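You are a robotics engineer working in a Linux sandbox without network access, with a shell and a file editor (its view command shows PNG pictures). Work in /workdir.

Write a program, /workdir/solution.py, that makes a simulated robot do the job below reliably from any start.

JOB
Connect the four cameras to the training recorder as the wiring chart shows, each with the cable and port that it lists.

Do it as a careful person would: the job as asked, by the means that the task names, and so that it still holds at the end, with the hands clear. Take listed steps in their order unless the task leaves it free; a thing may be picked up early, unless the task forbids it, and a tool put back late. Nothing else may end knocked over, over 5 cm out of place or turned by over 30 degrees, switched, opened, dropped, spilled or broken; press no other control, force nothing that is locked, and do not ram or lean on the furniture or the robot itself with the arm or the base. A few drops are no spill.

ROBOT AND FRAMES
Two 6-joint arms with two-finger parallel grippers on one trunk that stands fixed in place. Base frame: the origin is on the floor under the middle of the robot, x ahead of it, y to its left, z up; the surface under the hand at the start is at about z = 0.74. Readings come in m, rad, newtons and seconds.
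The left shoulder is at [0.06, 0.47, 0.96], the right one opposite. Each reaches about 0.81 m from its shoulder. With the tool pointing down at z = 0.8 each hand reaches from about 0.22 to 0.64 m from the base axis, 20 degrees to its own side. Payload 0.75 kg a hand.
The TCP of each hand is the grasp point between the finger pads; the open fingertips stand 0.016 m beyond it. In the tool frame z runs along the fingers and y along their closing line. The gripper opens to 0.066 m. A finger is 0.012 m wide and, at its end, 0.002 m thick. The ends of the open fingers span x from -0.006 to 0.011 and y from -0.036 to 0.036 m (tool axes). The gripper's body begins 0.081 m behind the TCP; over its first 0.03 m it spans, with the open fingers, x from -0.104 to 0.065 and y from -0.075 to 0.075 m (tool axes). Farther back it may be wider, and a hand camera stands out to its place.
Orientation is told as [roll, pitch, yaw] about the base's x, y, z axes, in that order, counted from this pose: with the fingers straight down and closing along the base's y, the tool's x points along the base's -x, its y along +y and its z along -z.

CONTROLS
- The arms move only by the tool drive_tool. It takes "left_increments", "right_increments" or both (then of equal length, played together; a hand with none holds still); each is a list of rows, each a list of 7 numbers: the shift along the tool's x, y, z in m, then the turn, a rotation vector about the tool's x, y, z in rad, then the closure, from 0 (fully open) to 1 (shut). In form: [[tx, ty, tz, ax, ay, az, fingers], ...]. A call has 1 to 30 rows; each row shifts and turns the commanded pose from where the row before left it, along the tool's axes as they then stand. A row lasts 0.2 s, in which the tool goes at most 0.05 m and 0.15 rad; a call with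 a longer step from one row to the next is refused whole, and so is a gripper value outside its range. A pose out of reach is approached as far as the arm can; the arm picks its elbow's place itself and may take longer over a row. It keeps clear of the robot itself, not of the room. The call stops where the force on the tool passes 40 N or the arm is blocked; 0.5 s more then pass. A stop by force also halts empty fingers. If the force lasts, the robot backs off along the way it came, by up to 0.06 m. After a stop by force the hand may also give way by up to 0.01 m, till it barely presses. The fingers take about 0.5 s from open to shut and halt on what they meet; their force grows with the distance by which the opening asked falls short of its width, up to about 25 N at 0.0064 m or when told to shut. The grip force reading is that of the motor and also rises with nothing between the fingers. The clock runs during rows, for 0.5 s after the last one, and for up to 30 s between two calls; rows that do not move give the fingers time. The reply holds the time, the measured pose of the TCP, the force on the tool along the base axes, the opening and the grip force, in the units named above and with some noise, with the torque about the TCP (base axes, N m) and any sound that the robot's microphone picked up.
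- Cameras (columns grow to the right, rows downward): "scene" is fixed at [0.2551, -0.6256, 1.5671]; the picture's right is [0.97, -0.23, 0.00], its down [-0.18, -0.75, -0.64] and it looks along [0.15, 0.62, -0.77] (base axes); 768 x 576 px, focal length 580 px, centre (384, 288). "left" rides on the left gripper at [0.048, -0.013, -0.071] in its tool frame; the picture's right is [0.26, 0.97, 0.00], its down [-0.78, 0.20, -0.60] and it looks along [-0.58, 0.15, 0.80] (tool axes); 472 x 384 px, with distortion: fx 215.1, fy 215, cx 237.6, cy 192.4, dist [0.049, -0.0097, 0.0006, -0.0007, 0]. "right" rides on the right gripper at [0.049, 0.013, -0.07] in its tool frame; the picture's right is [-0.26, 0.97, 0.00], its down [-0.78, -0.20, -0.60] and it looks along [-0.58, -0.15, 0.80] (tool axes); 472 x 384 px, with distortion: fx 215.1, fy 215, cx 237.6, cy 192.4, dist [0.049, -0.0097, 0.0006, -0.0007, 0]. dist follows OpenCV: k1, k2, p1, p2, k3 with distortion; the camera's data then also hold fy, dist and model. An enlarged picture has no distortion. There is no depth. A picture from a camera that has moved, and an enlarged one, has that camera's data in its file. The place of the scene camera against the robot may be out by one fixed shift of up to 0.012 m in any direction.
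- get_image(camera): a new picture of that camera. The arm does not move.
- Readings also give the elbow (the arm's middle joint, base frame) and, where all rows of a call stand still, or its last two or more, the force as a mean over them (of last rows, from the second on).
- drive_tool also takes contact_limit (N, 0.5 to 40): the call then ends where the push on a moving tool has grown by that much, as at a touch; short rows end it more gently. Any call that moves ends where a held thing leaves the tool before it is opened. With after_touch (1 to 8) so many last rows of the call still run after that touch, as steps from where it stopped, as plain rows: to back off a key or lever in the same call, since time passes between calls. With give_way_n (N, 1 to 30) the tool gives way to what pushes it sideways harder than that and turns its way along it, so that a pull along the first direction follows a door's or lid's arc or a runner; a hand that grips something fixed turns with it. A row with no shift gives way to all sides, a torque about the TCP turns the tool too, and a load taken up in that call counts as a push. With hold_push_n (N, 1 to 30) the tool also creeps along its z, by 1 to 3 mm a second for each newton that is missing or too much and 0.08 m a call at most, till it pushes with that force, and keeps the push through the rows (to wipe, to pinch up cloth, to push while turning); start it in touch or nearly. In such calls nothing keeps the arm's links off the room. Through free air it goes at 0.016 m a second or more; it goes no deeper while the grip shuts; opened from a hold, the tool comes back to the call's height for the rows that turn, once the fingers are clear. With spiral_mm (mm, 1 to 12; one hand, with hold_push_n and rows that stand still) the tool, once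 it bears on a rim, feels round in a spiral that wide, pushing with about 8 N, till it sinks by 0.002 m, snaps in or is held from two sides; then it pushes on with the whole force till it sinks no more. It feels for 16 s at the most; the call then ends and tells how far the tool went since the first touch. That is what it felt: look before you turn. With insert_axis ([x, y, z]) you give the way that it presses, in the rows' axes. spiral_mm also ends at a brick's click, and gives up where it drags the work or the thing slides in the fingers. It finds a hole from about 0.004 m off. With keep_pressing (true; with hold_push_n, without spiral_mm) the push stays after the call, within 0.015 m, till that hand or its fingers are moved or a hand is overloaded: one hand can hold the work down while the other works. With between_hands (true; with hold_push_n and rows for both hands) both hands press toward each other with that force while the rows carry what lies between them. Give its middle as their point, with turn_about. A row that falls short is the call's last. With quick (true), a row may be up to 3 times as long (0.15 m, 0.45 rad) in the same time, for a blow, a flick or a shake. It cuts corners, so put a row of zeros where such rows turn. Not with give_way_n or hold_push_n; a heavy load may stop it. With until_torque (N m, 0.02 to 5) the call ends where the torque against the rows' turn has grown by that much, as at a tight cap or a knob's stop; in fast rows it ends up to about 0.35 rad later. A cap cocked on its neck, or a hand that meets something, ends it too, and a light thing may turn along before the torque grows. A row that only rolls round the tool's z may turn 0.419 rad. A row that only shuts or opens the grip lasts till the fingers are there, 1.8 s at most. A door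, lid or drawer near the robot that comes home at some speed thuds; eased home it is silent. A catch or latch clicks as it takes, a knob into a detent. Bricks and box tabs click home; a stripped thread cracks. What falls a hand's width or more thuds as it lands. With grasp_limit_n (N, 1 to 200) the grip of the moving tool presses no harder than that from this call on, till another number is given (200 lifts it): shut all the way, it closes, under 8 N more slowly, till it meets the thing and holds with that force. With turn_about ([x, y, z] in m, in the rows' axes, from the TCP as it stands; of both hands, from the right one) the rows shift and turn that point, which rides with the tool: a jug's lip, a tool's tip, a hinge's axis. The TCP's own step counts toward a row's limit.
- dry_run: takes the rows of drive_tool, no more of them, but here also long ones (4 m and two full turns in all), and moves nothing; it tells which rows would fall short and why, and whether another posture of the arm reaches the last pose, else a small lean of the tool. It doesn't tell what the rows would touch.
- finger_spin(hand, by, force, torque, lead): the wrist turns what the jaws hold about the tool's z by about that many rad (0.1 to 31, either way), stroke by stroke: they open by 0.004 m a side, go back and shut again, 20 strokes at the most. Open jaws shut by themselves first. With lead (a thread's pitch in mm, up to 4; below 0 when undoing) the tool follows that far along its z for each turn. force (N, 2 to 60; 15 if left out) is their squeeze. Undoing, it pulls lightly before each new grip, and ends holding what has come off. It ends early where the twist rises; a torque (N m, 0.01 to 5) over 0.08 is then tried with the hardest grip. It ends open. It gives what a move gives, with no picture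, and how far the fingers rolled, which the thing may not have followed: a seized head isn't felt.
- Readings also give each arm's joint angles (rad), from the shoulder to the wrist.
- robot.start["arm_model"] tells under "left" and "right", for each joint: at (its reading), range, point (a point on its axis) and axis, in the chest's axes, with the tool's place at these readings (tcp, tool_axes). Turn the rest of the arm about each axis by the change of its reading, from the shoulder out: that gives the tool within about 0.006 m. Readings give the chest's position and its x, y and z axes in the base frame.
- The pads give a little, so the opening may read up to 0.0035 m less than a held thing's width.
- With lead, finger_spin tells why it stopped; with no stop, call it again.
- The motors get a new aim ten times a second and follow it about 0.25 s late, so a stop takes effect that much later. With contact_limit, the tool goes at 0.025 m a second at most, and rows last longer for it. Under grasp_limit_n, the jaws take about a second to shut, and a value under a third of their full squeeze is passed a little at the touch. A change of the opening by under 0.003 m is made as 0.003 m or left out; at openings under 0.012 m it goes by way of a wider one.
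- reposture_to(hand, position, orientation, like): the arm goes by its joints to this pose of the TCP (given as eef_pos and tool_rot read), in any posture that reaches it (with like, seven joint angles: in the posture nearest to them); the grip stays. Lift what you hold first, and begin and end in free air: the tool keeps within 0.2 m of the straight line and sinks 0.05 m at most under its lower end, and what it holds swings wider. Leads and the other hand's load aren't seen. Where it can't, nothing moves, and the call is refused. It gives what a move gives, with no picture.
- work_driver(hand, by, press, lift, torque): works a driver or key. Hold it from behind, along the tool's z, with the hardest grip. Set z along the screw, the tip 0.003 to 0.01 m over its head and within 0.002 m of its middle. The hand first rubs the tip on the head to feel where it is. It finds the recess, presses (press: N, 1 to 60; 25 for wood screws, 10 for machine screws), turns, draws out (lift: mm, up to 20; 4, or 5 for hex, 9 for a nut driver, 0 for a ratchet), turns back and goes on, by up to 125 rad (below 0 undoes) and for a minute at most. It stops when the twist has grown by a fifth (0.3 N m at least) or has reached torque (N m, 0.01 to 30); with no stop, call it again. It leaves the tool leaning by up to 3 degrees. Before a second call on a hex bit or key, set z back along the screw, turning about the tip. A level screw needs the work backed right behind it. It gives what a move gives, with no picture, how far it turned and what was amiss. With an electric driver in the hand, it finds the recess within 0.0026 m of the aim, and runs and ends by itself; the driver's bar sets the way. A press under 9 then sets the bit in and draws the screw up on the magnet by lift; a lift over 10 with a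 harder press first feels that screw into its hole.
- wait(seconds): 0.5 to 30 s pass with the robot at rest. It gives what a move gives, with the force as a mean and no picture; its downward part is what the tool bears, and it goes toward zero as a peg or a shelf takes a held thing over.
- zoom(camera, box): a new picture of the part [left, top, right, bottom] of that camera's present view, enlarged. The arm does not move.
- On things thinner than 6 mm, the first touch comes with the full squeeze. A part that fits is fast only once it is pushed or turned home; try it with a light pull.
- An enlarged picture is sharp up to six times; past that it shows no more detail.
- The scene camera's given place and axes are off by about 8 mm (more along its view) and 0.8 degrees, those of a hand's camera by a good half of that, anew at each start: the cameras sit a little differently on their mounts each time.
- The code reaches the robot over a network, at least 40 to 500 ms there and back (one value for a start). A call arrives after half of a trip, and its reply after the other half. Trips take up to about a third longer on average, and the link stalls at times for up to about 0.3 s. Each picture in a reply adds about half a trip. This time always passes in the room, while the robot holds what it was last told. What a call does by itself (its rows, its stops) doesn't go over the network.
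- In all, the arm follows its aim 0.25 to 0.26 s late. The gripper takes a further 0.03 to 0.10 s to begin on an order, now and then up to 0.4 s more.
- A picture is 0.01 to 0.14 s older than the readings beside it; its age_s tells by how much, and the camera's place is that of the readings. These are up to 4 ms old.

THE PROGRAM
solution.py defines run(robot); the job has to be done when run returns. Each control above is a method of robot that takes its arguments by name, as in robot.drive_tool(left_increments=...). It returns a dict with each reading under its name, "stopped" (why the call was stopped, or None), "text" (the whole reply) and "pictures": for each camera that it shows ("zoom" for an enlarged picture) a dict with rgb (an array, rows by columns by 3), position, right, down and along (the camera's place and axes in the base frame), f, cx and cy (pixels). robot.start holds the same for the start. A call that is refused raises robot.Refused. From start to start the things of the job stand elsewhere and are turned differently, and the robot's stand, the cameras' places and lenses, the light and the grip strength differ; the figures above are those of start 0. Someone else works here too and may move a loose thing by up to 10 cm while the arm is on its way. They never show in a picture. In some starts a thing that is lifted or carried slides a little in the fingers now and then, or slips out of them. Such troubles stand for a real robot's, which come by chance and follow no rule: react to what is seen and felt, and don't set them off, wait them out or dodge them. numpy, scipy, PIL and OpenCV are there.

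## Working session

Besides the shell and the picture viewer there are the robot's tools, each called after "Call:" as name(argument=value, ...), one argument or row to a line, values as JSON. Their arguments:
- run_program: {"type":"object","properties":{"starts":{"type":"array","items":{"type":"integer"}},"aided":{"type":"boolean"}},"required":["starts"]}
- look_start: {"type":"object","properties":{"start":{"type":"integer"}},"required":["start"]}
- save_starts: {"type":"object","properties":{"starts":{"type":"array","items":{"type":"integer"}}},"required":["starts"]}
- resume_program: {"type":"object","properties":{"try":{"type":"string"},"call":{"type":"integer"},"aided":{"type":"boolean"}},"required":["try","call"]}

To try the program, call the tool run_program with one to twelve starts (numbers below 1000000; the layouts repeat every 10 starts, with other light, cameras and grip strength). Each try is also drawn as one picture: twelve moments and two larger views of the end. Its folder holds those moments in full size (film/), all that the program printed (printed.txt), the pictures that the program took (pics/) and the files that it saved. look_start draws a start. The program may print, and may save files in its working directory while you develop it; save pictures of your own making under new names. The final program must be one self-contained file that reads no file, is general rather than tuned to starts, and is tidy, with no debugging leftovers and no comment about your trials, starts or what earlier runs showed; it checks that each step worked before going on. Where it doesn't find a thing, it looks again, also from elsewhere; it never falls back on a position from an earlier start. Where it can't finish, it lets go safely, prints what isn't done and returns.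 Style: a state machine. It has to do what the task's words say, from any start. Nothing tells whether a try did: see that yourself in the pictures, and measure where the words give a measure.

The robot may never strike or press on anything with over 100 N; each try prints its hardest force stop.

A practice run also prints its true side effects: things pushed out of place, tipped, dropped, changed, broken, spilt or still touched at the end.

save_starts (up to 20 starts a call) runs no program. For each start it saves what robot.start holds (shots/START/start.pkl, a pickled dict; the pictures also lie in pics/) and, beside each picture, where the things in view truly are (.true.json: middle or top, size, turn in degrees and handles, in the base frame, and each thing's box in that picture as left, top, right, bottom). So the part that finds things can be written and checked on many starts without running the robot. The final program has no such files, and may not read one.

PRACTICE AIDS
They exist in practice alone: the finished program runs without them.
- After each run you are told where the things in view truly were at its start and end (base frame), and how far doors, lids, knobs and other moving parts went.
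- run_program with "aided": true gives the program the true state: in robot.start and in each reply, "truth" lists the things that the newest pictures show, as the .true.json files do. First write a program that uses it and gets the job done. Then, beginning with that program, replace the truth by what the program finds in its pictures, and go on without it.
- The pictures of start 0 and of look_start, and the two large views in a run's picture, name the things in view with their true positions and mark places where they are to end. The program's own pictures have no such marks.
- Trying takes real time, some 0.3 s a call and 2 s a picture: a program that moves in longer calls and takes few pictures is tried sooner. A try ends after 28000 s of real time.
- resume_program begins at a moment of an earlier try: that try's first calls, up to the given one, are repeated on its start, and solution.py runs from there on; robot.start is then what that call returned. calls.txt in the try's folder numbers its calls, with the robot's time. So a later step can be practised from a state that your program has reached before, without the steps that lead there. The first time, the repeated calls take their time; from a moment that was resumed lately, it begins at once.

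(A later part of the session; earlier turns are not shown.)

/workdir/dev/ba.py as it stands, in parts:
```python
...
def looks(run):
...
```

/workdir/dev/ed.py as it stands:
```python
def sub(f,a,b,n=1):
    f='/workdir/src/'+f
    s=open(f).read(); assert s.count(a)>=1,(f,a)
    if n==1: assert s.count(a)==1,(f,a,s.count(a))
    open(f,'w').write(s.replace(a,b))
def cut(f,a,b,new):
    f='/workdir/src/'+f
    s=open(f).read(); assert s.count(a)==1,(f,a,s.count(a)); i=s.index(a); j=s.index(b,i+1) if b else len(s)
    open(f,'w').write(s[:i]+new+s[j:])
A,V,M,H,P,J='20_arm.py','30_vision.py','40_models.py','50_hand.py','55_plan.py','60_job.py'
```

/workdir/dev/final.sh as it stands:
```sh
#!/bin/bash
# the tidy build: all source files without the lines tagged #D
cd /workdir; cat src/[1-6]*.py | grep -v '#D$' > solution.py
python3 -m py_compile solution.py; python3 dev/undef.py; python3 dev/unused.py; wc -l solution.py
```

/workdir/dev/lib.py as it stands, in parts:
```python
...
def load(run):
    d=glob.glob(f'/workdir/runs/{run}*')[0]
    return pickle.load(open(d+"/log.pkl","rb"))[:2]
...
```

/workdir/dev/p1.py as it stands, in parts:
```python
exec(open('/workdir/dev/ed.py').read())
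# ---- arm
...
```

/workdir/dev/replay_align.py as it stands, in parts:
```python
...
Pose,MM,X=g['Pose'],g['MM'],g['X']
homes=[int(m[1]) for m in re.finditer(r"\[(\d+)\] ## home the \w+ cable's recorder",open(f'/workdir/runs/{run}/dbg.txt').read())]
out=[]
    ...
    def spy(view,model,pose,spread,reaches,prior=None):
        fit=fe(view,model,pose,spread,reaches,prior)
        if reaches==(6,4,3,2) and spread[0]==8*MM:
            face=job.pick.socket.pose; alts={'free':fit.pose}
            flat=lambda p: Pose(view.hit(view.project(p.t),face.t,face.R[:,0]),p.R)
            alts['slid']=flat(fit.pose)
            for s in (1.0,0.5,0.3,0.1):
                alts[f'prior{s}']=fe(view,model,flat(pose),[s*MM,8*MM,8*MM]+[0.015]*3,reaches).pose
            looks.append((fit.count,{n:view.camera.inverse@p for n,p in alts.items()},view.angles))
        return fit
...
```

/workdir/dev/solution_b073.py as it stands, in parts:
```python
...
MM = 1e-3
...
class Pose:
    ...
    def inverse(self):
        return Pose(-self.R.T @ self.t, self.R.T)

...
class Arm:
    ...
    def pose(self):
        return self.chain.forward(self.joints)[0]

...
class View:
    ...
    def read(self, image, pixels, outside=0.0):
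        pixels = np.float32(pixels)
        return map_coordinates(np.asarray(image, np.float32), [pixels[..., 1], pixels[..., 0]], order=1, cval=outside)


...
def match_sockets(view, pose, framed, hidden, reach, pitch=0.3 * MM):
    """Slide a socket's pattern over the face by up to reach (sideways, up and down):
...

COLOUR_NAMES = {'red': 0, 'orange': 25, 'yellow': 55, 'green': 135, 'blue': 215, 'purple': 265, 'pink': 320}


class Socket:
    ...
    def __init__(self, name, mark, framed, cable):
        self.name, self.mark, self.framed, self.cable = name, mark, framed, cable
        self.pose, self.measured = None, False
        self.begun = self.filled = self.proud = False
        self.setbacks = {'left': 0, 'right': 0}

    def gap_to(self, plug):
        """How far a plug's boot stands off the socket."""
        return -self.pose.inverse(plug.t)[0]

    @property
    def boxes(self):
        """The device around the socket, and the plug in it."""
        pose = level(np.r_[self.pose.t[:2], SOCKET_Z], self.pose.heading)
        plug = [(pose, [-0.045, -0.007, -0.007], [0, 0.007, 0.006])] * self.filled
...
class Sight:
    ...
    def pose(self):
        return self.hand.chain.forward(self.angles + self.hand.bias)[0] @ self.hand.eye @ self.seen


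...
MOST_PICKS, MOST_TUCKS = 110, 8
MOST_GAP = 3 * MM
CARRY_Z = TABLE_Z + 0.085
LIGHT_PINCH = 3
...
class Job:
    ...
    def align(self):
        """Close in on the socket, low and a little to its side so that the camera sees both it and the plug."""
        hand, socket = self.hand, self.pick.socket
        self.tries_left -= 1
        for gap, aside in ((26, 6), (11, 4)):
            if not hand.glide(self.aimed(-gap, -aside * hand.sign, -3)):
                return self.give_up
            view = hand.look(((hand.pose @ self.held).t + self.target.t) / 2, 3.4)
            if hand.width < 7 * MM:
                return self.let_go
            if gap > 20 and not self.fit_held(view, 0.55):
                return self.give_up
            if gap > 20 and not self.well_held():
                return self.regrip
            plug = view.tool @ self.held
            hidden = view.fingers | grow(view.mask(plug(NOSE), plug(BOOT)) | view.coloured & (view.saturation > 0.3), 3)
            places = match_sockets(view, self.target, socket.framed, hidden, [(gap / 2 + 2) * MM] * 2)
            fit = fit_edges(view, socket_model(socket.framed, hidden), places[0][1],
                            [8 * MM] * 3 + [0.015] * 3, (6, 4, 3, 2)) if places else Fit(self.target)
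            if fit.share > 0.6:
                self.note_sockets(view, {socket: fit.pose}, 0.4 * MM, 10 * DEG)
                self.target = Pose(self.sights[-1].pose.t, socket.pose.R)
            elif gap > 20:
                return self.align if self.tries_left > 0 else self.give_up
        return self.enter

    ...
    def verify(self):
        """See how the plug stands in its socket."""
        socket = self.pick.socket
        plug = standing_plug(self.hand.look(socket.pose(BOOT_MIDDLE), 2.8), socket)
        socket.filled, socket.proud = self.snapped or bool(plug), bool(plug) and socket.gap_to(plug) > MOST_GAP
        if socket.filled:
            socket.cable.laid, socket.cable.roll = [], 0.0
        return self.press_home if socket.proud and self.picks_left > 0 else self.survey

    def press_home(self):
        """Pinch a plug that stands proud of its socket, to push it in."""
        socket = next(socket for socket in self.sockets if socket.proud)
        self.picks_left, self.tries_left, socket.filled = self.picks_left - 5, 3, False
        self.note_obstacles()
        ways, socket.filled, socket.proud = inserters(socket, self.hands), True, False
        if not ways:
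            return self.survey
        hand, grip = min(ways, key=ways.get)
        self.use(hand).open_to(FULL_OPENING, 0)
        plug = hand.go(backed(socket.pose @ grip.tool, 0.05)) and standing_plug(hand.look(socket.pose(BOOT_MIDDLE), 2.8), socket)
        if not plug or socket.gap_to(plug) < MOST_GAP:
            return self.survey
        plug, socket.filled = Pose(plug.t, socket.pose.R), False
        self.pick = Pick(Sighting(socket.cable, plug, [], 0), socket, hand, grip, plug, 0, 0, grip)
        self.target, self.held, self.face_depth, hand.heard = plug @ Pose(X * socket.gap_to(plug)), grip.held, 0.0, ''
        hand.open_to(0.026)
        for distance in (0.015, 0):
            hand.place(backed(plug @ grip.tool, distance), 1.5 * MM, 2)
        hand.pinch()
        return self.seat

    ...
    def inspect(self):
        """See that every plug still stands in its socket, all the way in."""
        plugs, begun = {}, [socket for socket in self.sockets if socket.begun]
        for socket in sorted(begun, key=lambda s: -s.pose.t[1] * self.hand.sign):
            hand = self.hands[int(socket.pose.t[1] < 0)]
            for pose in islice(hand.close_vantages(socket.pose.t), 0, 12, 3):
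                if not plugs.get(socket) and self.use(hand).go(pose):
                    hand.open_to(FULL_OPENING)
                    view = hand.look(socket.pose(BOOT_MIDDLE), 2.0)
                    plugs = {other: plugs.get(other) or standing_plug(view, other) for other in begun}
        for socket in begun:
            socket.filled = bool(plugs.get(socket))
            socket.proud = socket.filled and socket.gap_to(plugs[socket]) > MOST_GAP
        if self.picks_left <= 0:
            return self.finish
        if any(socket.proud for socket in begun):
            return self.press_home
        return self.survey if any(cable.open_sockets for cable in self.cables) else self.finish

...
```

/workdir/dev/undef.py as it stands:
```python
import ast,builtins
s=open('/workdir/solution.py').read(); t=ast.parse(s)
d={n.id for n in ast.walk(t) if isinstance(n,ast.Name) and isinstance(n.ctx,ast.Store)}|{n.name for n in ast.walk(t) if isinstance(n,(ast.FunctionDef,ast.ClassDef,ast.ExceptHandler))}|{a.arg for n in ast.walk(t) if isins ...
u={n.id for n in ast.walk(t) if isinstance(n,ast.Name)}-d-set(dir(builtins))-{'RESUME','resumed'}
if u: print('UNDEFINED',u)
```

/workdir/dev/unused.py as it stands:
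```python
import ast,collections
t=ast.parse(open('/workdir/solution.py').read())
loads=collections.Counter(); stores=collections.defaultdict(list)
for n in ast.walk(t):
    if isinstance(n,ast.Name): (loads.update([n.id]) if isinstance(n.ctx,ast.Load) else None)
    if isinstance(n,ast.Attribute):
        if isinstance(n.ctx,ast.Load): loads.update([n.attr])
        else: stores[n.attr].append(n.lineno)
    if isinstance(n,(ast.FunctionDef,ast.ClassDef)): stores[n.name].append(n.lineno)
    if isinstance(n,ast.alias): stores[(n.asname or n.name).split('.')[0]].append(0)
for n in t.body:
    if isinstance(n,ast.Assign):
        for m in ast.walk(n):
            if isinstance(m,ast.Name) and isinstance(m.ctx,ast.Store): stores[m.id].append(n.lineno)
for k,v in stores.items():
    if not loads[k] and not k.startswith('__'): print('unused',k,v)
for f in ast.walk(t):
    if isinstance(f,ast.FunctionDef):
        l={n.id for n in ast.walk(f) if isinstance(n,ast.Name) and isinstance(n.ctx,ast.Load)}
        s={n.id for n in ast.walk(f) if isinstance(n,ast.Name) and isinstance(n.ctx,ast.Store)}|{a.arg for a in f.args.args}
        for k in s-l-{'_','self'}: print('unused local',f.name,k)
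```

```bash
cd /workdir && cat > /tmp/e.py <<'E'
exec(open('/workdir/dev/ed.py').read())
sub(J,'''        """Close in on the socket, low and a little to its side so that the camera sees both it and the plug."""''',
'''        """Close in on the socket, low and a little to its side so that the camera sees both it and the plug.
        A partly hidden socket tells its distance badly, so that is kept near what is known."""''')
sub(J,'''match_sockets(view, self.target, socket.framed, hidden, [(gap / 2 + 2) * MM] * 2)''',
'''match_sockets(view, socket.pose, socket.framed, hidden, [(gap / 2 + 2) * MM] * 2)''')
sub(J,'''[8 * MM] * 3 + [0.015] * 3, (6, 4, 3, 2)) if places''','''[MM, 8 * MM, 8 * MM] + [0.015] * 3, (6, 4, 3, 2)) if places''')
sub(J,'''MOST_GAP = 3 * MM
''','')
sub(H,''''purple': 265, 'pink': 320}
''',''''purple': 265, 'pink': 320}
MOST_GAP = 3 * MM
''')
sub(H,'''        self.pose, self.measured = None, False
''','''        self.pose, self.measured, self.latched_gap = None, False, 0.0
''')
sub(H,'''        return -self.pose.inverse(plug.t)[0]
''','''        return -self.pose.inverse(plug.t)[0]

    def stands_out(self, plug):
        """Whether a plug shows clearly farther out than where it is home, or where it was heard to latch."""
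        return bool(plug) and self.gap_to(plug) > self.latched_gap + MOST_GAP
''')
sub(J,'''        socket.filled, socket.proud = self.snapped or bool(plug), bool(plug) and socket.gap_to(plug) > MOST_GAP
''','''        if plug and self.snapped:
            socket.latched_gap = np.clip(socket.gap_to(plug) - MM, 0, MOST_GAP)
        socket.filled, socket.proud = self.snapped or bool(plug), socket.stands_out(plug)
''')
sub(J,'''        if not plug or socket.gap_to(plug) < MOST_GAP:
''','''        if not socket.stands_out(plug):
''')
sub(J,'''            socket.filled = bool(plugs.get(socket))
            socket.proud = socket.filled and socket.gap_to(plugs[socket]) > MOST_GAP
''','''            socket.filled, socket.proud = bool(plugs.get(socket)), socket.stands_out(plugs.get(socket))
''')
E
python3 /tmp/e.py && dev/final.sh && diff dev/solution_b073.py solution.py; grep -n "snapped\|\.heard" src/*.py | grep -v '#D$' | cut -c1-170
```

```text
2233 solution.py
948a949
> MOST_GAP = 3 * MM
956c957
<         self.pose, self.measured = None, False
---
>         self.pose, self.measured, self.latched_gap = None, False, 0.0
963a965,968
>     def stands_out(self, plug):
>         """Whether a plug shows clearly farther out than where it is home, or where it was heard to latch."""
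>         return bool(plug) and self.gap_to(plug) > self.latched_gap + MOST_GAP
> 
1502d1506
< MOST_GAP = 3 * MM
2034c2038,2039
<         """Close in on the socket, low and a little to its side so that the camera sees both it and the plug."""
---
>         """Close in on the socket, low and a little to its side so that the camera sees both it and the plug.
>         A partly hidden socket tells its distance badly, so that is kept near what is known."""
2049c2054
<             places = match_sockets(view, self.target, socket.framed, hidden, [(gap / 2 + 2) * MM] * 2)
---
>             places = match_sockets(view, socket.pose, socket.framed, hidden, [(gap / 2 + 2) * MM] * 2)
2051c2056
<                             [8 * MM] * 3 + [0.015] * 3, (6, 4, 3, 2)) if places else Fit(self.target)
---
>                             [MM, 8 * MM, 8 * MM] + [0.015] * 3, (6, 4, 3, 2)) if places else Fit(self.target)
2114c2119,2121
<         socket.filled, socket.proud = self.snapped or bool(plug), bool(plug) and socket.gap_to(plug) > MOST_GAP
---
>         if plug and self.snapped:
>             socket.latched_gap = np.clip(socket.gap_to(plug) - MM, 0, MOST_GAP)
>         socket.filled, socket.proud = self.snapped or bool(plug), socket.stands_out(plug)
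2130c2137
<         if not plug or socket.gap_to(plug) < MOST_GAP:
---
>         if not socket.stands_out(plug):
2195,2196c2202
<             socket.filled = bool(plugs.get(socket))
<             socket.proud = socket.filled and socket.gap_to(plugs[socket]) > MOST_GAP
---
>             socket.filled, socket.proud = bool(plugs.get(socket)), socket.stands_out(plugs.get(socket))
src/20_arm.py:88:        self.strain, self.heard = np.zeros(6), ''
src/20_arm.py:147:            self.heard += reply.get('heard') or ''
src/60_job.py:92:    def snapped(self):
src/60_job.py:94:        return 'snap' in self.hand.heard or 'click' in self.hand.heard
src/60_job.py:612:        hand.heard, self.face_depth = '', 0.0
src/60_job.py:638:        if self.shove(1, limit, lambda: self.snapped):
src/60_job.py:674:        if plug and self.snapped:
src/60_job.py:676:        socket.filled, socket.proud = self.snapped or bool(plug), socket.stands_out(plug)
src/60_job.py:697:        self.target, self.held, self.face_depth, hand.heard = plug @ Pose(X * socket.gap_to(plug)), grip.held, 0.0, ''
```

```bash
cd /workdir && python3 - <<'E'
s=open('dev/replay_align.py').read()
s=s.replace("cable's recorder\"","cable's\"")
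s=s.replace("""            for s in (1.0,0.5,0.3,0.1):
                alts[f'prior{s}']=fe(view,model,flat(pose),[s*MM,8*MM,8*MM]+[0.015]*3,reaches).pose
            looks.append((fit.count,""","""            new=fe(view,model,flat(pose),[MM,8*MM,8*MM]+[0.015]*3,reaches); alts['new']=new.pose
            looks.append(((fit.count,round(fit.share,2),round(new.share,2),job.pick.socket.framed),""")
open('dev/replay_align.py','w').write(s)
E
cd /tmp && rm -f al_*.pkl; for r in 075_start406 072_start417 072_start421 072_start423 072_start412 072_start413 072_start418 072_start419 072_start433 072_start441 072_start443 072_start453; do echo $r; done | OMP_NUM_THREADS=1 xargs -P2 -n1 python3 /workdir/dev/replay_align.py 2>&1 | tail
python3 - <<'E'
import pickle,glob,numpy as np
np.set_printoptions(precision=2,suppress=True,linewidth=200)
R=[r for f in glob.glob('/tmp/al_*.pkl') for r in pickle.load(open(f,'rb'))]
for framed in (True,False):
    S=[r for r in R if r[3][3]==framed]
    print('framed',framed,len(S),'least shares old',sorted(r[3][1] for r in S)[:6],'new',sorted(r[3][2] for r in S)[:6])
    for n in ('free','new'):
        a=np.array([r[4][n]*[1,1 if r[1]=='left' else -1,1] for r in S]); print('  ',n.ljust(5),a.mean(0),a.std(0),a.min(0),a.max(0))
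E
```

```text
framed True 96 least shares old [0.98, 0.98, 0.99, 1.0, 1.0, 1.0] new [0.98, 0.99, 1.0, 1.0, 1.0, 1.0]
   free  [13.8  -0.18  0.2 ] [1.24 0.54 0.48] [ 9.33 -1.67 -0.88] [15.91  0.83  1.23]
   new   [14.22 -0.09  0.08] [0.71 0.44 0.44] [12.83 -1.13 -0.9 ] [16.83  0.88  0.98]
framed False 96 least shares old [1.0, 1.0, 1.0, 1.0, 1.0, 1.0] new [1.0, 1.0, 1.0, 1.0, 1.0, 1.0]
   free  [13.98  0.21  0.04] [0.62 0.46 0.5 ] [12.32 -0.86 -1.1 ] [16.3   1.59  1.1 ]
   new   [13.75  0.17  0.15] [0.62 0.46 0.51] [12.34 -0.85 -1.02] [15.57  1.56  1.2 ]
```

Call:
run_program(
  starts=[500,501,502,503,504,505,506,507,508,509,510,516],
)

```text
start 500: the program ran to its end; ended at 932 s after 611 calls; force stops 0; side effects: none; picture: runs/076_start500/film.png
truly, at the start (base frame, m): red network cable middle [0.344, 0.314, 0.743]; red plug middle [0.255, 0.158, 0.745], turned 163.0 degrees; red plug middle [0.299, 0.13, 0.745], turned 163.0 degrees; green network cable middle [0.372, -0.231, 0.743]; green plug middle [0.349, -0.048, 0.745], turned -2.0 degrees; green plug middle [0.397, -0.049, 0.745], turned -2.0 degrees; orange network cable middle [0.412, 0.3, 0.745]; orange plug middle [0.391, 0.109, 0.745], turned 179.0 degrees; orange plug middle [0.431, 0.128, 0.745], turned 174.0 degrees; purple network cable middle [0.288, -0.235, 0.743]; purple plug middle [0.254, -0.055, 0.745], turned 4.0 degrees; purple plug middle [0.302, -0.051, 0.745], turned 4.0 degrees
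truly, at the end (base frame, m): red network cable middle [0.305, 0.138, 0.753]; red plug middle [0.457, -0.058, 0.772], turned -90.0 degrees; red plug middle [0.457, 0.33, 0.772], turned -89.0 degrees; green network cable middle [0.289, 0.109, 0.75]; green plug middle [0.457, 0.195, 0.772], turned -90.0 degrees; green plug middle [0.457, 0.014, 0.772], turned -89.0 degrees; orange network cable middle [0.279, -0.181, 0.754]; orange plug middle [0.457, -0.275, 0.772], turned -90.0 degrees; orange plug middle [0.457, -0.094, 0.772], turned -89.0 degrees; purple network cable middle [0.303, -0.214, 0.755]; purple plug middle [0.457, -0.022, 0.772], turned -89.0 degrees; purple plug middle [0.457, -0.41, 0.772], turned -91.0 degrees

start 501: the program ran to its end; ended at 2816 s after 1912 calls; force stops 3, the hardest at 61 N; side effects: none; picture: runs/076_start501/film.png
truly, at the start (base frame, m): red network cable middle [0.252, 0.33, 0.743]; red plug middle [0.213, 0.15, 0.745], turned 175.0 degrees; red plug middle [0.26, 0.146, 0.745], turned 175.0 degrees; green network cable middle [0.324, -0.177, 0.744]; green plug middle [0.292, 0.003, 0.745], turned 5.0 degrees; green plug middle [0.34, 0.008, 0.745], turned 2.0 degrees; orange network cable middle [0.307, 0.268, 0.743]; orange plug middle [0.305, 0.084, 0.745], turned -146.0 degrees; orange plug middle [0.345, 0.11, 0.745], turned -146.0 degrees; purple network cable middle [0.266, -0.307, 0.744]; purple plug middle [0.208, -0.122, 0.745], turned 12.0 degrees; purple plug middle [0.242, -0.141, 0.745], turned 23.0 degrees
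truly, at the end (base frame, m): red network cable middle [0.304, 0.186, 0.753]; red plug middle [0.457, -0.008, 0.772], turned -90.0 degrees; red plug middle [0.457, 0.38, 0.772], turned -89.0 degrees; green network cable middle [0.406, 0.176, 0.759]; green plug middle [0.457, 0.245, 0.772], turned 90.0 degrees; green plug middle [0.457, 0.064, 0.772], turned -90.0 degrees; orange network cable middle [0.291, -0.088, 0.751]; orange plug middle [0.457, -0.224, 0.772], turned -92.0 degrees; orange plug middle [0.457, -0.044, 0.772], turned -89.0 degrees; purple network cable middle [0.303, -0.168, 0.753]; purple plug middle [0.457, 0.028, 0.772], turned -90.0 degrees; purple plug middle [0.457, -0.36, 0.772], turned -90.0 degrees; teal t-shirt middle [0.321, -0.736, 0.786], its own corners (two of the hem, then the upper outer ends) [[0.364, -0.638, 0.742], [0.345, -0.67, 0.741], [0.281, -0.64, 0.771], [0.296, -0.64, 0.744]], the middle of its top edge [0.3, -0.795, 0.819], 12% lying open

start 502: the program ran to its end; ended at 1018 s after 700 calls; force stops 1, the hardest at 40 N; side effects: none; picture: runs/076_start502/film.png
truly, at the start (base frame, m): red network cable middle [0.287, 0.318, 0.743]; red plug middle [0.202, 0.155, 0.745], turned 160.0 degrees; red plug middle [0.247, 0.139, 0.745], turned 160.0 degrees; green network cable middle [0.392, -0.261, 0.745]; green plug middle [0.335, -0.089, 0.745], turned 15.0 degrees; green plug middle [0.381, -0.077, 0.745], turned 15.0 degrees; orange network cable middle [0.422, 0.315, 0.745]; orange plug middle [0.409, 0.171, 0.753], turned 142.0 degrees; orange plug middle [0.411, 0.126, 0.746], turned 153.0 degrees; purple network cable middle [0.323, -0.303, 0.743]; purple plug middle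 [0.206, -0.161, 0.745], turned 32.0 degrees; purple plug middle [0.246, -0.135, 0.745], turned 32.0 degrees
truly, at the end (base frame, m): red network cable middle [0.303, 0.187, 0.755]; red plug middle [0.457, -0.008, 0.772], turned -90.0 degrees; red plug middle [0.457, 0.38, 0.772], turned -90.0 degrees; green network cable middle [0.278, 0.156, 0.752]; green plug middle [0.457, 0.245, 0.772], turned -89.0 degrees; green plug middle [0.457, 0.064, 0.772], turned -90.0 degrees; orange network cable middle [0.314, -0.132, 0.757]; orange plug middle [0.457, -0.224, 0.772], turned -92.0 degrees; orange plug middle [0.456, -0.044, 0.772], turned -89.0 degrees; purple network cable middle [0.303, -0.167, 0.754]; purple plug middle [0.457, 0.028, 0.772], turned -89.0 degrees; purple plug middle [0.457, -0.36, 0.772], turned -91.0 degrees

start 503: the program ran to its end; ended at 1076 s after 640 calls; force stops 0; side effects: none; picture: runs/076_start503/film.png
truly, at the start (base frame, m): red network cable middle [0.259, 0.229, 0.744]; red plug middle [0.221, 0.047, 0.745], turned 176.0 degrees; red plug middle [0.269, 0.046, 0.745], turned 177.0 degrees; green network cable middle [0.324, -0.207, 0.744]; green plug middle [0.359, -0.03, 0.745], turned -15.0 degrees; green plug middle [0.395, -0.035, 0.745], turned -19.0 degrees; orange network cable middle [0.335, 0.279, 0.744]; orange plug middle [0.394, 0.105, 0.745], turned -156.0 degrees; orange plug middle [0.437, 0.125, 0.745], turned -153.0 degrees; purple network cable middle [0.236, -0.256, 0.744]; purple plug middle [0.196, -0.071, 0.745], turned 8.0 degrees; purple plug middle [0.241, -0.078, 0.745], turned 7.0 degrees
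truly, at the end (base frame, m): red network cable middle [0.312, 0.159, 0.753]; red plug middle [0.457, -0.009, 0.772], turned -88.0 degrees; red plug middle [0.457, 0.38, 0.772], turned -89.0 degrees; green network cable middle [0.279, 0.165, 0.752]; green plug middle [0.457, 0.245, 0.772], turned -90.0 degrees; green plug middle [0.457, 0.064, 0.772], turned -90.0 degrees; orange network cable middle [0.284, -0.104, 0.753]; orange plug middle [0.457, -0.225, 0.772], turned -91.0 degrees; orange plug middle [0.457, -0.044, 0.772], turned -91.0 degrees; purple network cable middle [0.303, -0.167, 0.753]; purple plug middle [0.457, 0.028, 0.772], turned -90.0 degrees; purple plug middle [0.457, -0.36, 0.772], turned -90.0 degrees

start 504: the program ran to its end; ended at 1031 s after 630 calls; force stops 0; side effects: none; picture: runs/076_start504/film.png
truly, at the start (base frame, m): red network cable middle [0.334, 0.234, 0.743]; red plug middle [0.247, 0.072, 0.745], turned 160.0 degrees; red plug middle [0.292, 0.055, 0.745], turned 160.0 degrees; green network cable middle [0.375, -0.237, 0.744]; green plug middle [0.406, -0.057, 0.745], turned -16.0 degrees; green plug middle [0.454, -0.069, 0.745], turned -18.0 degrees; orange network cable middle [0.483, 0.288, 0.805]; orange plug middle [0.391, 0.163, 0.746], turned 162.0 degrees; orange plug middle [0.436, 0.148, 0.746], turned 161.0 degrees; purple network cable middle [0.281, -0.269, 0.744]; purple plug middle [0.239, -0.085, 0.745], turned 7.0 degrees; purple plug middle [0.283, -0.091, 0.745], turned 5.0 degrees
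truly, at the end (base frame, m): red network cable middle [0.304, 0.235, 0.753]; red plug middle [0.457, 0.042, 0.772], turned -90.0 degrees; red plug middle [0.457, 0.43, 0.772], turned -89.0 degrees; green network cable middle [0.302, 0.163, 0.752]; green plug middle [0.457, 0.294, 0.772], turned -88.0 degrees; green plug middle [0.456, 0.114, 0.772], turned -89.0 degrees; orange network cable middle [0.356, 0.028, 0.757]; orange plug middle [0.457, -0.175, 0.772], turned -91.0 degrees; orange plug middle [0.457, 0.006, 0.772], turned -91.0 degrees; purple network cable middle [0.303, -0.115, 0.753]; purple plug middle [0.457, 0.078, 0.772], turned -90.0 degrees; purple plug middle [0.457, -0.31, 0.772], turned -91.0 degrees; teal t-shirt middle [0.321, -0.686, 0.786], its own corners (two of the hem, then the upper outer ends) [[0.364, -0.588, 0.742], [0.345, -0.62, 0.741], [0.281, -0.59, 0.771], [0.296, -0.59, 0.744]], the middle of its top edge [0.3, -0.745, 0.819], 12% lying open

start 505: the program ran to its end; ended at 805 s after 543 calls; force stops 7, the hardest at 40 N; side effects: none; picture: runs/076_start505/film.png
truly, at the start (base frame, m): red network cable middle [0.364, 0.34, 0.743]; red plug middle [0.297, 0.169, 0.745], turned 166.0 degrees; red plug middle [0.344, 0.157, 0.745], turned 166.0 degrees; green network cable middle [0.455, -0.222, 0.743]; green plug middle [0.439, -0.039, 0.745], turned -3.0 degrees; green plug middle [0.487, -0.041, 0.745], turned -3.0 degrees; orange network cable middle [0.447, 0.273, 0.743]; orange plug middle [0.401, 0.094, 0.745], turned 173.0 degrees; orange plug middle [0.448, 0.088, 0.745], turned 173.0 degrees; purple network cable middle [0.325, -0.27, 0.743]; purple plug middle [0.35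, -0.088, 0.745], turned -16.0 degrees; purple plug middle [0.397, -0.101, 0.745], turned -16.0 degrees
truly, at the end (base frame, m): red network cable middle [0.353, 0.188, 0.753]; red plug middle [0.506, -0.007, 0.772], turned -92.0 degrees; red plug middle [0.507, 0.38, 0.772], turned -90.0 degrees; green network cable middle [0.329, 0.157, 0.751]; green plug middle [0.507, 0.245, 0.772], turned -90.0 degrees; green plug middle [0.507, 0.064, 0.772], turned -91.0 degrees; orange network cable middle [0.329, -0.131, 0.753]; orange plug middle [0.507, -0.225, 0.772], turned -90.0 degrees; orange plug middle [0.507, -0.044, 0.772], turned -90.0 degrees; purple network cable middle [0.354, -0.167, 0.753]; purple plug middle [0.507, 0.028, 0.772], turned -90.0 degrees; purple plug middle [0.507, -0.36, 0.772], turned -90.0 degrees

start 506: the program ran to its end; ended at 1278 s after 673 calls; force stops 1, the hardest at 40 N; side effects: none; picture: runs/076_start506/film.png
truly, at the start (base frame, m): red network cable middle [0.382, 0.337, 0.743]; red plug middle [0.28, 0.184, 0.745], turned 154.0 degrees; red plug middle [0.323, 0.163, 0.745], turned 154.0 degrees; green network cable middle [0.448, -0.232, 0.743]; green plug middle [0.385, -0.072, 0.745], turned 33.0 degrees; green plug middle [0.425, -0.046, 0.745], turned 33.0 degrees; orange network cable middle [0.317, 0.252, 0.746]; orange plug middle [0.392, 0.085, 0.745], turned -147.0 degrees; orange plug middle [0.432, 0.111, 0.745], turned -147.0 degrees; purple network cable middle [0.271, -0.175, 0.743]; purple plug middle [0.306, 0.006, 0.745], turned -18.0 degrees; purple plug middle [0.351, -0.009, 0.745], turned -18.0 degrees
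truly, at the end (base frame, m): red network cable middle [0.354, 0.181, 0.752]; red plug middle [0.507, -0.008, 0.772], turned -90.0 degrees; red plug middle [0.507, 0.38, 0.772], turned -89.0 degrees; green network cable middle [0.418, 0.102, 0.752]; green plug middle [0.507, 0.064, 0.772], turned -89.0 degrees; green plug middle [0.507, 0.245, 0.772], turned -89.0 degrees; orange network cable middle [0.397, -0.082, 0.758]; orange plug middle [0.507, -0.224, 0.772], turned -92.0 degrees; orange plug middle [0.507, -0.044, 0.772], turned -89.0 degrees; purple network cable middle [0.354, -0.164, 0.753]; purple plug middle [0.507, 0.028, 0.772], turned -91.0 degrees; purple plug middle [0.507, -0.36, 0.772], turned -91.0 degrees

start 507: the program ran to its end; ended at 958 s after 549 calls; force stops 0; side effects: none; picture: runs/076_start507/film.png
truly, at the start (base frame, m): red network cable middle [0.272, 0.256, 0.743]; red plug middle [0.222, 0.079, 0.745], turned 172.0 degrees; red plug middle [0.27, 0.072, 0.745], turned 172.0 degrees; green network cable middle [0.429, -0.195, 0.743]; green plug middle [0.393, -0.043, 0.745], turned 38.0 degrees; green plug middle [0.431, -0.013, 0.745], turned 38.0 degrees; orange network cable middle [0.412, 0.297, 0.744]; orange plug middle [0.38, 0.119, 0.745], turned 175.0 degrees; orange plug middle [0.428, 0.115, 0.745], turned 175.0 degrees; purple network cable middle [0.259, -0.359, 0.743]; purple plug middle [0.232, -0.177, 0.745], turned 1.0 degrees; purple plug middle [0.28, -0.176, 0.745], turned 1.0 degrees
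truly, at the end (base frame, m): red network cable middle [0.304, 0.186, 0.751]; red plug middle [0.457, 0.38, 0.772], turned -89.0 degrees; green network cable middle [0.425, 0.133, 0.754]; green plug middle [0.457, 0.246, 0.772], turned -91.0 degrees; green plug middle [0.457, 0.064, 0.772], turned -90.0 degrees; orange network cable middle [0.34, -0.101, 0.752]; orange plug middle [0.457, -0.224, 0.772], turned -91.0 degrees; orange plug middle [0.457, -0.044, 0.772], turned -90.0 degrees; purple network cable middle [0.306, -0.17, 0.753]; purple plug middle [0.457, 0.028, 0.772], turned -89.0 degrees; purple plug middle [0.457, -0.36, 0.772], turned -90.0 degrees; teal t-shirt middle [0.321, -0.736, 0.786], its own corners (two of the hem, then the upper outer ends) [[0.364, -0.638, 0.742], [0.346, -0.67, 0.741], [0.281, -0.639, 0.771], [0.296, -0.64, 0.744]], the middle of its top edge [0.3, -0.795, 0.819], 12% lying open

start 508: the program ran to its end; ended at 893 s after 529 calls; force stops 1, the hardest at 42 N; side effects: none; picture: runs/076_start508/film.png
truly, at the start (base frame, m): red network cable middle [0.294, 0.218, 0.743]; red plug middle [0.194, 0.064, 0.745], turned 155.0 degrees; red plug middle [0.237, 0.043, 0.745], turned 155.0 degrees; green network cable middle [0.336, -0.179, 0.743]; green plug middle [0.314, 0.004, 0.745], turned -1.0 degrees; green plug middle [0.362, 0.003, 0.745], turned -1.0 degrees; orange network cable middle [0.419, 0.376, 0.744]; orange plug middle [0.373, 0.203, 0.745], turned 164.0 degrees; orange plug middle [0.419, 0.189, 0.745], turned 164.0 degrees; purple network cable middle [0.249, -0.245, 0.743]; purple plug middle [0.253, -0.061, 0.745], turned -9.0 degrees; purple plug middle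 [0.3, -0.068, 0.745], turned -9.0 degrees
truly, at the end (base frame, m): red network cable middle [0.304, 0.188, 0.752]; red plug middle [0.457, -0.008, 0.772], turned -90.0 degrees; red plug middle [0.457, 0.38, 0.772], turned -89.0 degrees; green network cable middle [0.279, 0.151, 0.754]; green plug middle [0.457, 0.245, 0.772], turned -89.0 degrees; green plug middle [0.457, 0.064, 0.772], turned -90.0 degrees; orange network cable middle [0.279, -0.125, 0.755]; orange plug middle [0.457, -0.225, 0.772], turned -90.0 degrees; orange plug middle [0.457, -0.044, 0.772], turned -91.0 degrees; purple network cable middle [0.304, -0.165, 0.753]; purple plug middle [0.457, 0.028, 0.772], turned -90.0 degrees; purple plug middle [0.457, -0.36, 0.772], turned -91.0 degrees

start 509: the program ran to its end; ended at 2539 s after 1646 calls; force stops 8, the hardest at 40 N; side effects: none; picture: runs/076_start509/film.png
truly, at the start (base frame, m): red network cable middle [0.222, 0.334, 0.744]; red plug middle [0.184, 0.15, 0.745], turned 177.0 degrees; red plug middle [0.227, 0.156, 0.745], turned 173.0 degrees; green network cable middle [0.388, -0.323, 0.743]; green plug middle [0.375, -0.149, 0.745], turned 12.0 degrees; green plug middle [0.422, -0.139, 0.745], turned 12.0 degrees; orange network cable middle [0.32, 0.281, 0.744]; orange plug middle [0.38, 0.107, 0.745], turned -156.0 degrees; orange plug middle [0.422, 0.128, 0.745], turned -152.0 degrees; purple network cable middle [0.282, -0.201, 0.743]; purple plug middle [0.291, -0.017, 0.745], turned -10.0 degrees; purple plug middle [0.338, -0.026, 0.745], turned -10.0 degrees
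truly, at the end (base frame, m): red network cable middle [0.377, 0.196, 0.779]; red plug middle [0.457, -0.008, 0.772], turned -90.0 degrees; red plug middle [0.455, 0.379, 0.772], turned -88.0 degrees; green network cable middle [0.281, 0.164, 0.75]; green plug middle [0.457, 0.245, 0.772], turned -89.0 degrees; green plug middle [0.457, 0.064, 0.772], turned -90.0 degrees; orange network cable middle [0.279, -0.133, 0.754]; orange plug middle [0.457, -0.225, 0.772], turned -90.0 degrees; orange plug middle [0.457, -0.044, 0.772], turned -90.0 degrees; purple network cable middle [0.303, -0.167, 0.753]; purple plug middle [0.457, 0.028, 0.772], turned -90.0 degrees; purple plug middle [0.457, -0.36, 0.772], turned -90.0 degrees; teal t-shirt middle [0.321, -0.736, 0.786], its own corners (two of the hem, then the upper outer ends) [[0.364, -0.638, 0.742], [0.346, -0.67, 0.741], [0.281, -0.639, 0.771], [0.296, -0.64, 0.744]], the middle of its top edge [0.3, -0.795, 0.819], 12% lying open

start 510: the program ran to its end; ended at 874 s after 548 calls; force stops 0; side effects: none; picture: runs/076_start510/film.png
truly, at the start (base frame, m): red network cable middle [0.344, 0.314, 0.743]; red plug middle [0.255, 0.158, 0.745], turned 163.0 degrees; red plug middle [0.299, 0.13, 0.745], turned 163.0 degrees; green network cable middle [0.372, -0.231, 0.743]; green plug middle [0.349, -0.048, 0.745], turned -2.0 degrees; green plug middle [0.397, -0.049, 0.745], turned -2.0 degrees; orange network cable middle [0.412, 0.3, 0.745]; orange plug middle [0.391, 0.109, 0.745], turned 179.0 degrees; orange plug middle [0.431, 0.128, 0.745], turned 174.0 degrees; purple network cable middle [0.288, -0.235, 0.743]; purple plug middle [0.254, -0.055, 0.745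], turned 4.0 degrees; purple plug middle [0.302, -0.051, 0.745], turned 4.0 degrees
truly, at the end (base frame, m): red network cable middle [0.303, 0.136, 0.754]; red plug middle [0.456, -0.057, 0.772], turned -91.0 degrees; red plug middle [0.457, 0.33, 0.772], turned -89.0 degrees; green network cable middle [0.28, 0.113, 0.751]; green plug middle [0.457, 0.195, 0.772], turned -90.0 degrees; green plug middle [0.457, 0.014, 0.772], turned -90.0 degrees; orange network cable middle [0.279, -0.182, 0.753]; orange plug middle [0.457, -0.275, 0.772], turned -90.0 degrees; orange plug middle [0.457, -0.094, 0.772], turned -90.0 degrees; purple network cable middle [0.304, -0.217, 0.754]; purple plug middle [0.457, -0.022, 0.772], turned -90.0 degrees; purple plug middle [0.457, -0.41, 0.772], turned -90.0 degrees

start 516: the program ran to its end; ended at 1148 s after 687 calls; force stops 1, the hardest at 40 N; side effects: none; picture: runs/076_start516/film.png
truly, at the start (base frame, m): red network cable middle [0.382, 0.337, 0.743]; red plug middle [0.28, 0.184, 0.745], turned 154.0 degrees; red plug middle [0.323, 0.163, 0.745], turned 154.0 degrees; green network cable middle [0.448, -0.232, 0.743]; green plug middle [0.385, -0.072, 0.745], turned 33.0 degrees; green plug middle [0.425, -0.046, 0.745], turned 33.0 degrees; orange network cable middle [0.317, 0.252, 0.746]; orange plug middle [0.392, 0.085, 0.745], turned -147.0 degrees; orange plug middle [0.432, 0.111, 0.745], turned -147.0 degrees; purple network cable middle [0.271, -0.175, 0.743]; purple plug middle [0.306, 0.006, 0.745], turned -18.0 degrees; purple plug middle [0.351, -0.009, 0.745], turned -18.0 degrees
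truly, at the end (base frame, m): red network cable middle [0.354, 0.186, 0.754]; red plug middle [0.507, -0.008, 0.772], turned -90.0 degrees; red plug middle [0.507, 0.38, 0.772], turned -89.0 degrees; green network cable middle [0.342, 0.1, 0.752]; green plug middle [0.506, 0.244, 0.772], turned -88.0 degrees; green plug middle [0.506, 0.063, 0.772], turned -88.0 degrees; orange network cable middle [0.334, -0.098, 0.755]; orange plug middle [0.507, -0.225, 0.772], turned -91.0 degrees; orange plug middle [0.507, -0.044, 0.772], turned -90.0 degrees; purple network cable middle [0.352, -0.168, 0.754]; purple plug middle [0.505, 0.027, 0.772], turned -88.0 degrees; purple plug middle [0.507, -0.36, 0.772], turned -91.0 degrees
```

```bash
cd /workdir && cp solution.py dev/solution_b076.py && rm -rf dev/src_b076 && cp -r src dev/src_b076; cmp solution.py runs/076_start500/solution.py && echo same; for s in 500 501 502 503 504 505 506 507 508 509 510 516; do echo "== $s: $(cat runs/076_start$s/printed.txt | head -5)"; done
python3 - <<'E'
import glob,cv2,numpy as np
rows=[]
for s in (501,507,509,516):
    fs=sorted(glob.glob(f'/workdir/runs/076_start{s}/pics/*_zoom.png'),key=lambda f:int(f.split('/')[-1].split('_')[0]))[-6:]
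    ims=[]
    for f in fs:
        im=cv2.resize(cv2.imread(f),(320,260),interpolation=cv2.INTER_AREA); cv2.putText(im,f"{s}:{f.split('/')[-1].split('_')[0]}",(4,18),0,0.6,(0,255,255),2); ims.append(im)
    rows.append(np.hstack(ims))
cv2.imwrite('/tmp/m.png',np.vstack(rows))
E
```

```text
same
== 500: 
== 501: 
== 502: 
== 503: 
== 504: 
== 505: 
== 506: 
== 507: 
== 508: 
== 509: 
== 510: 
== 516: 
```

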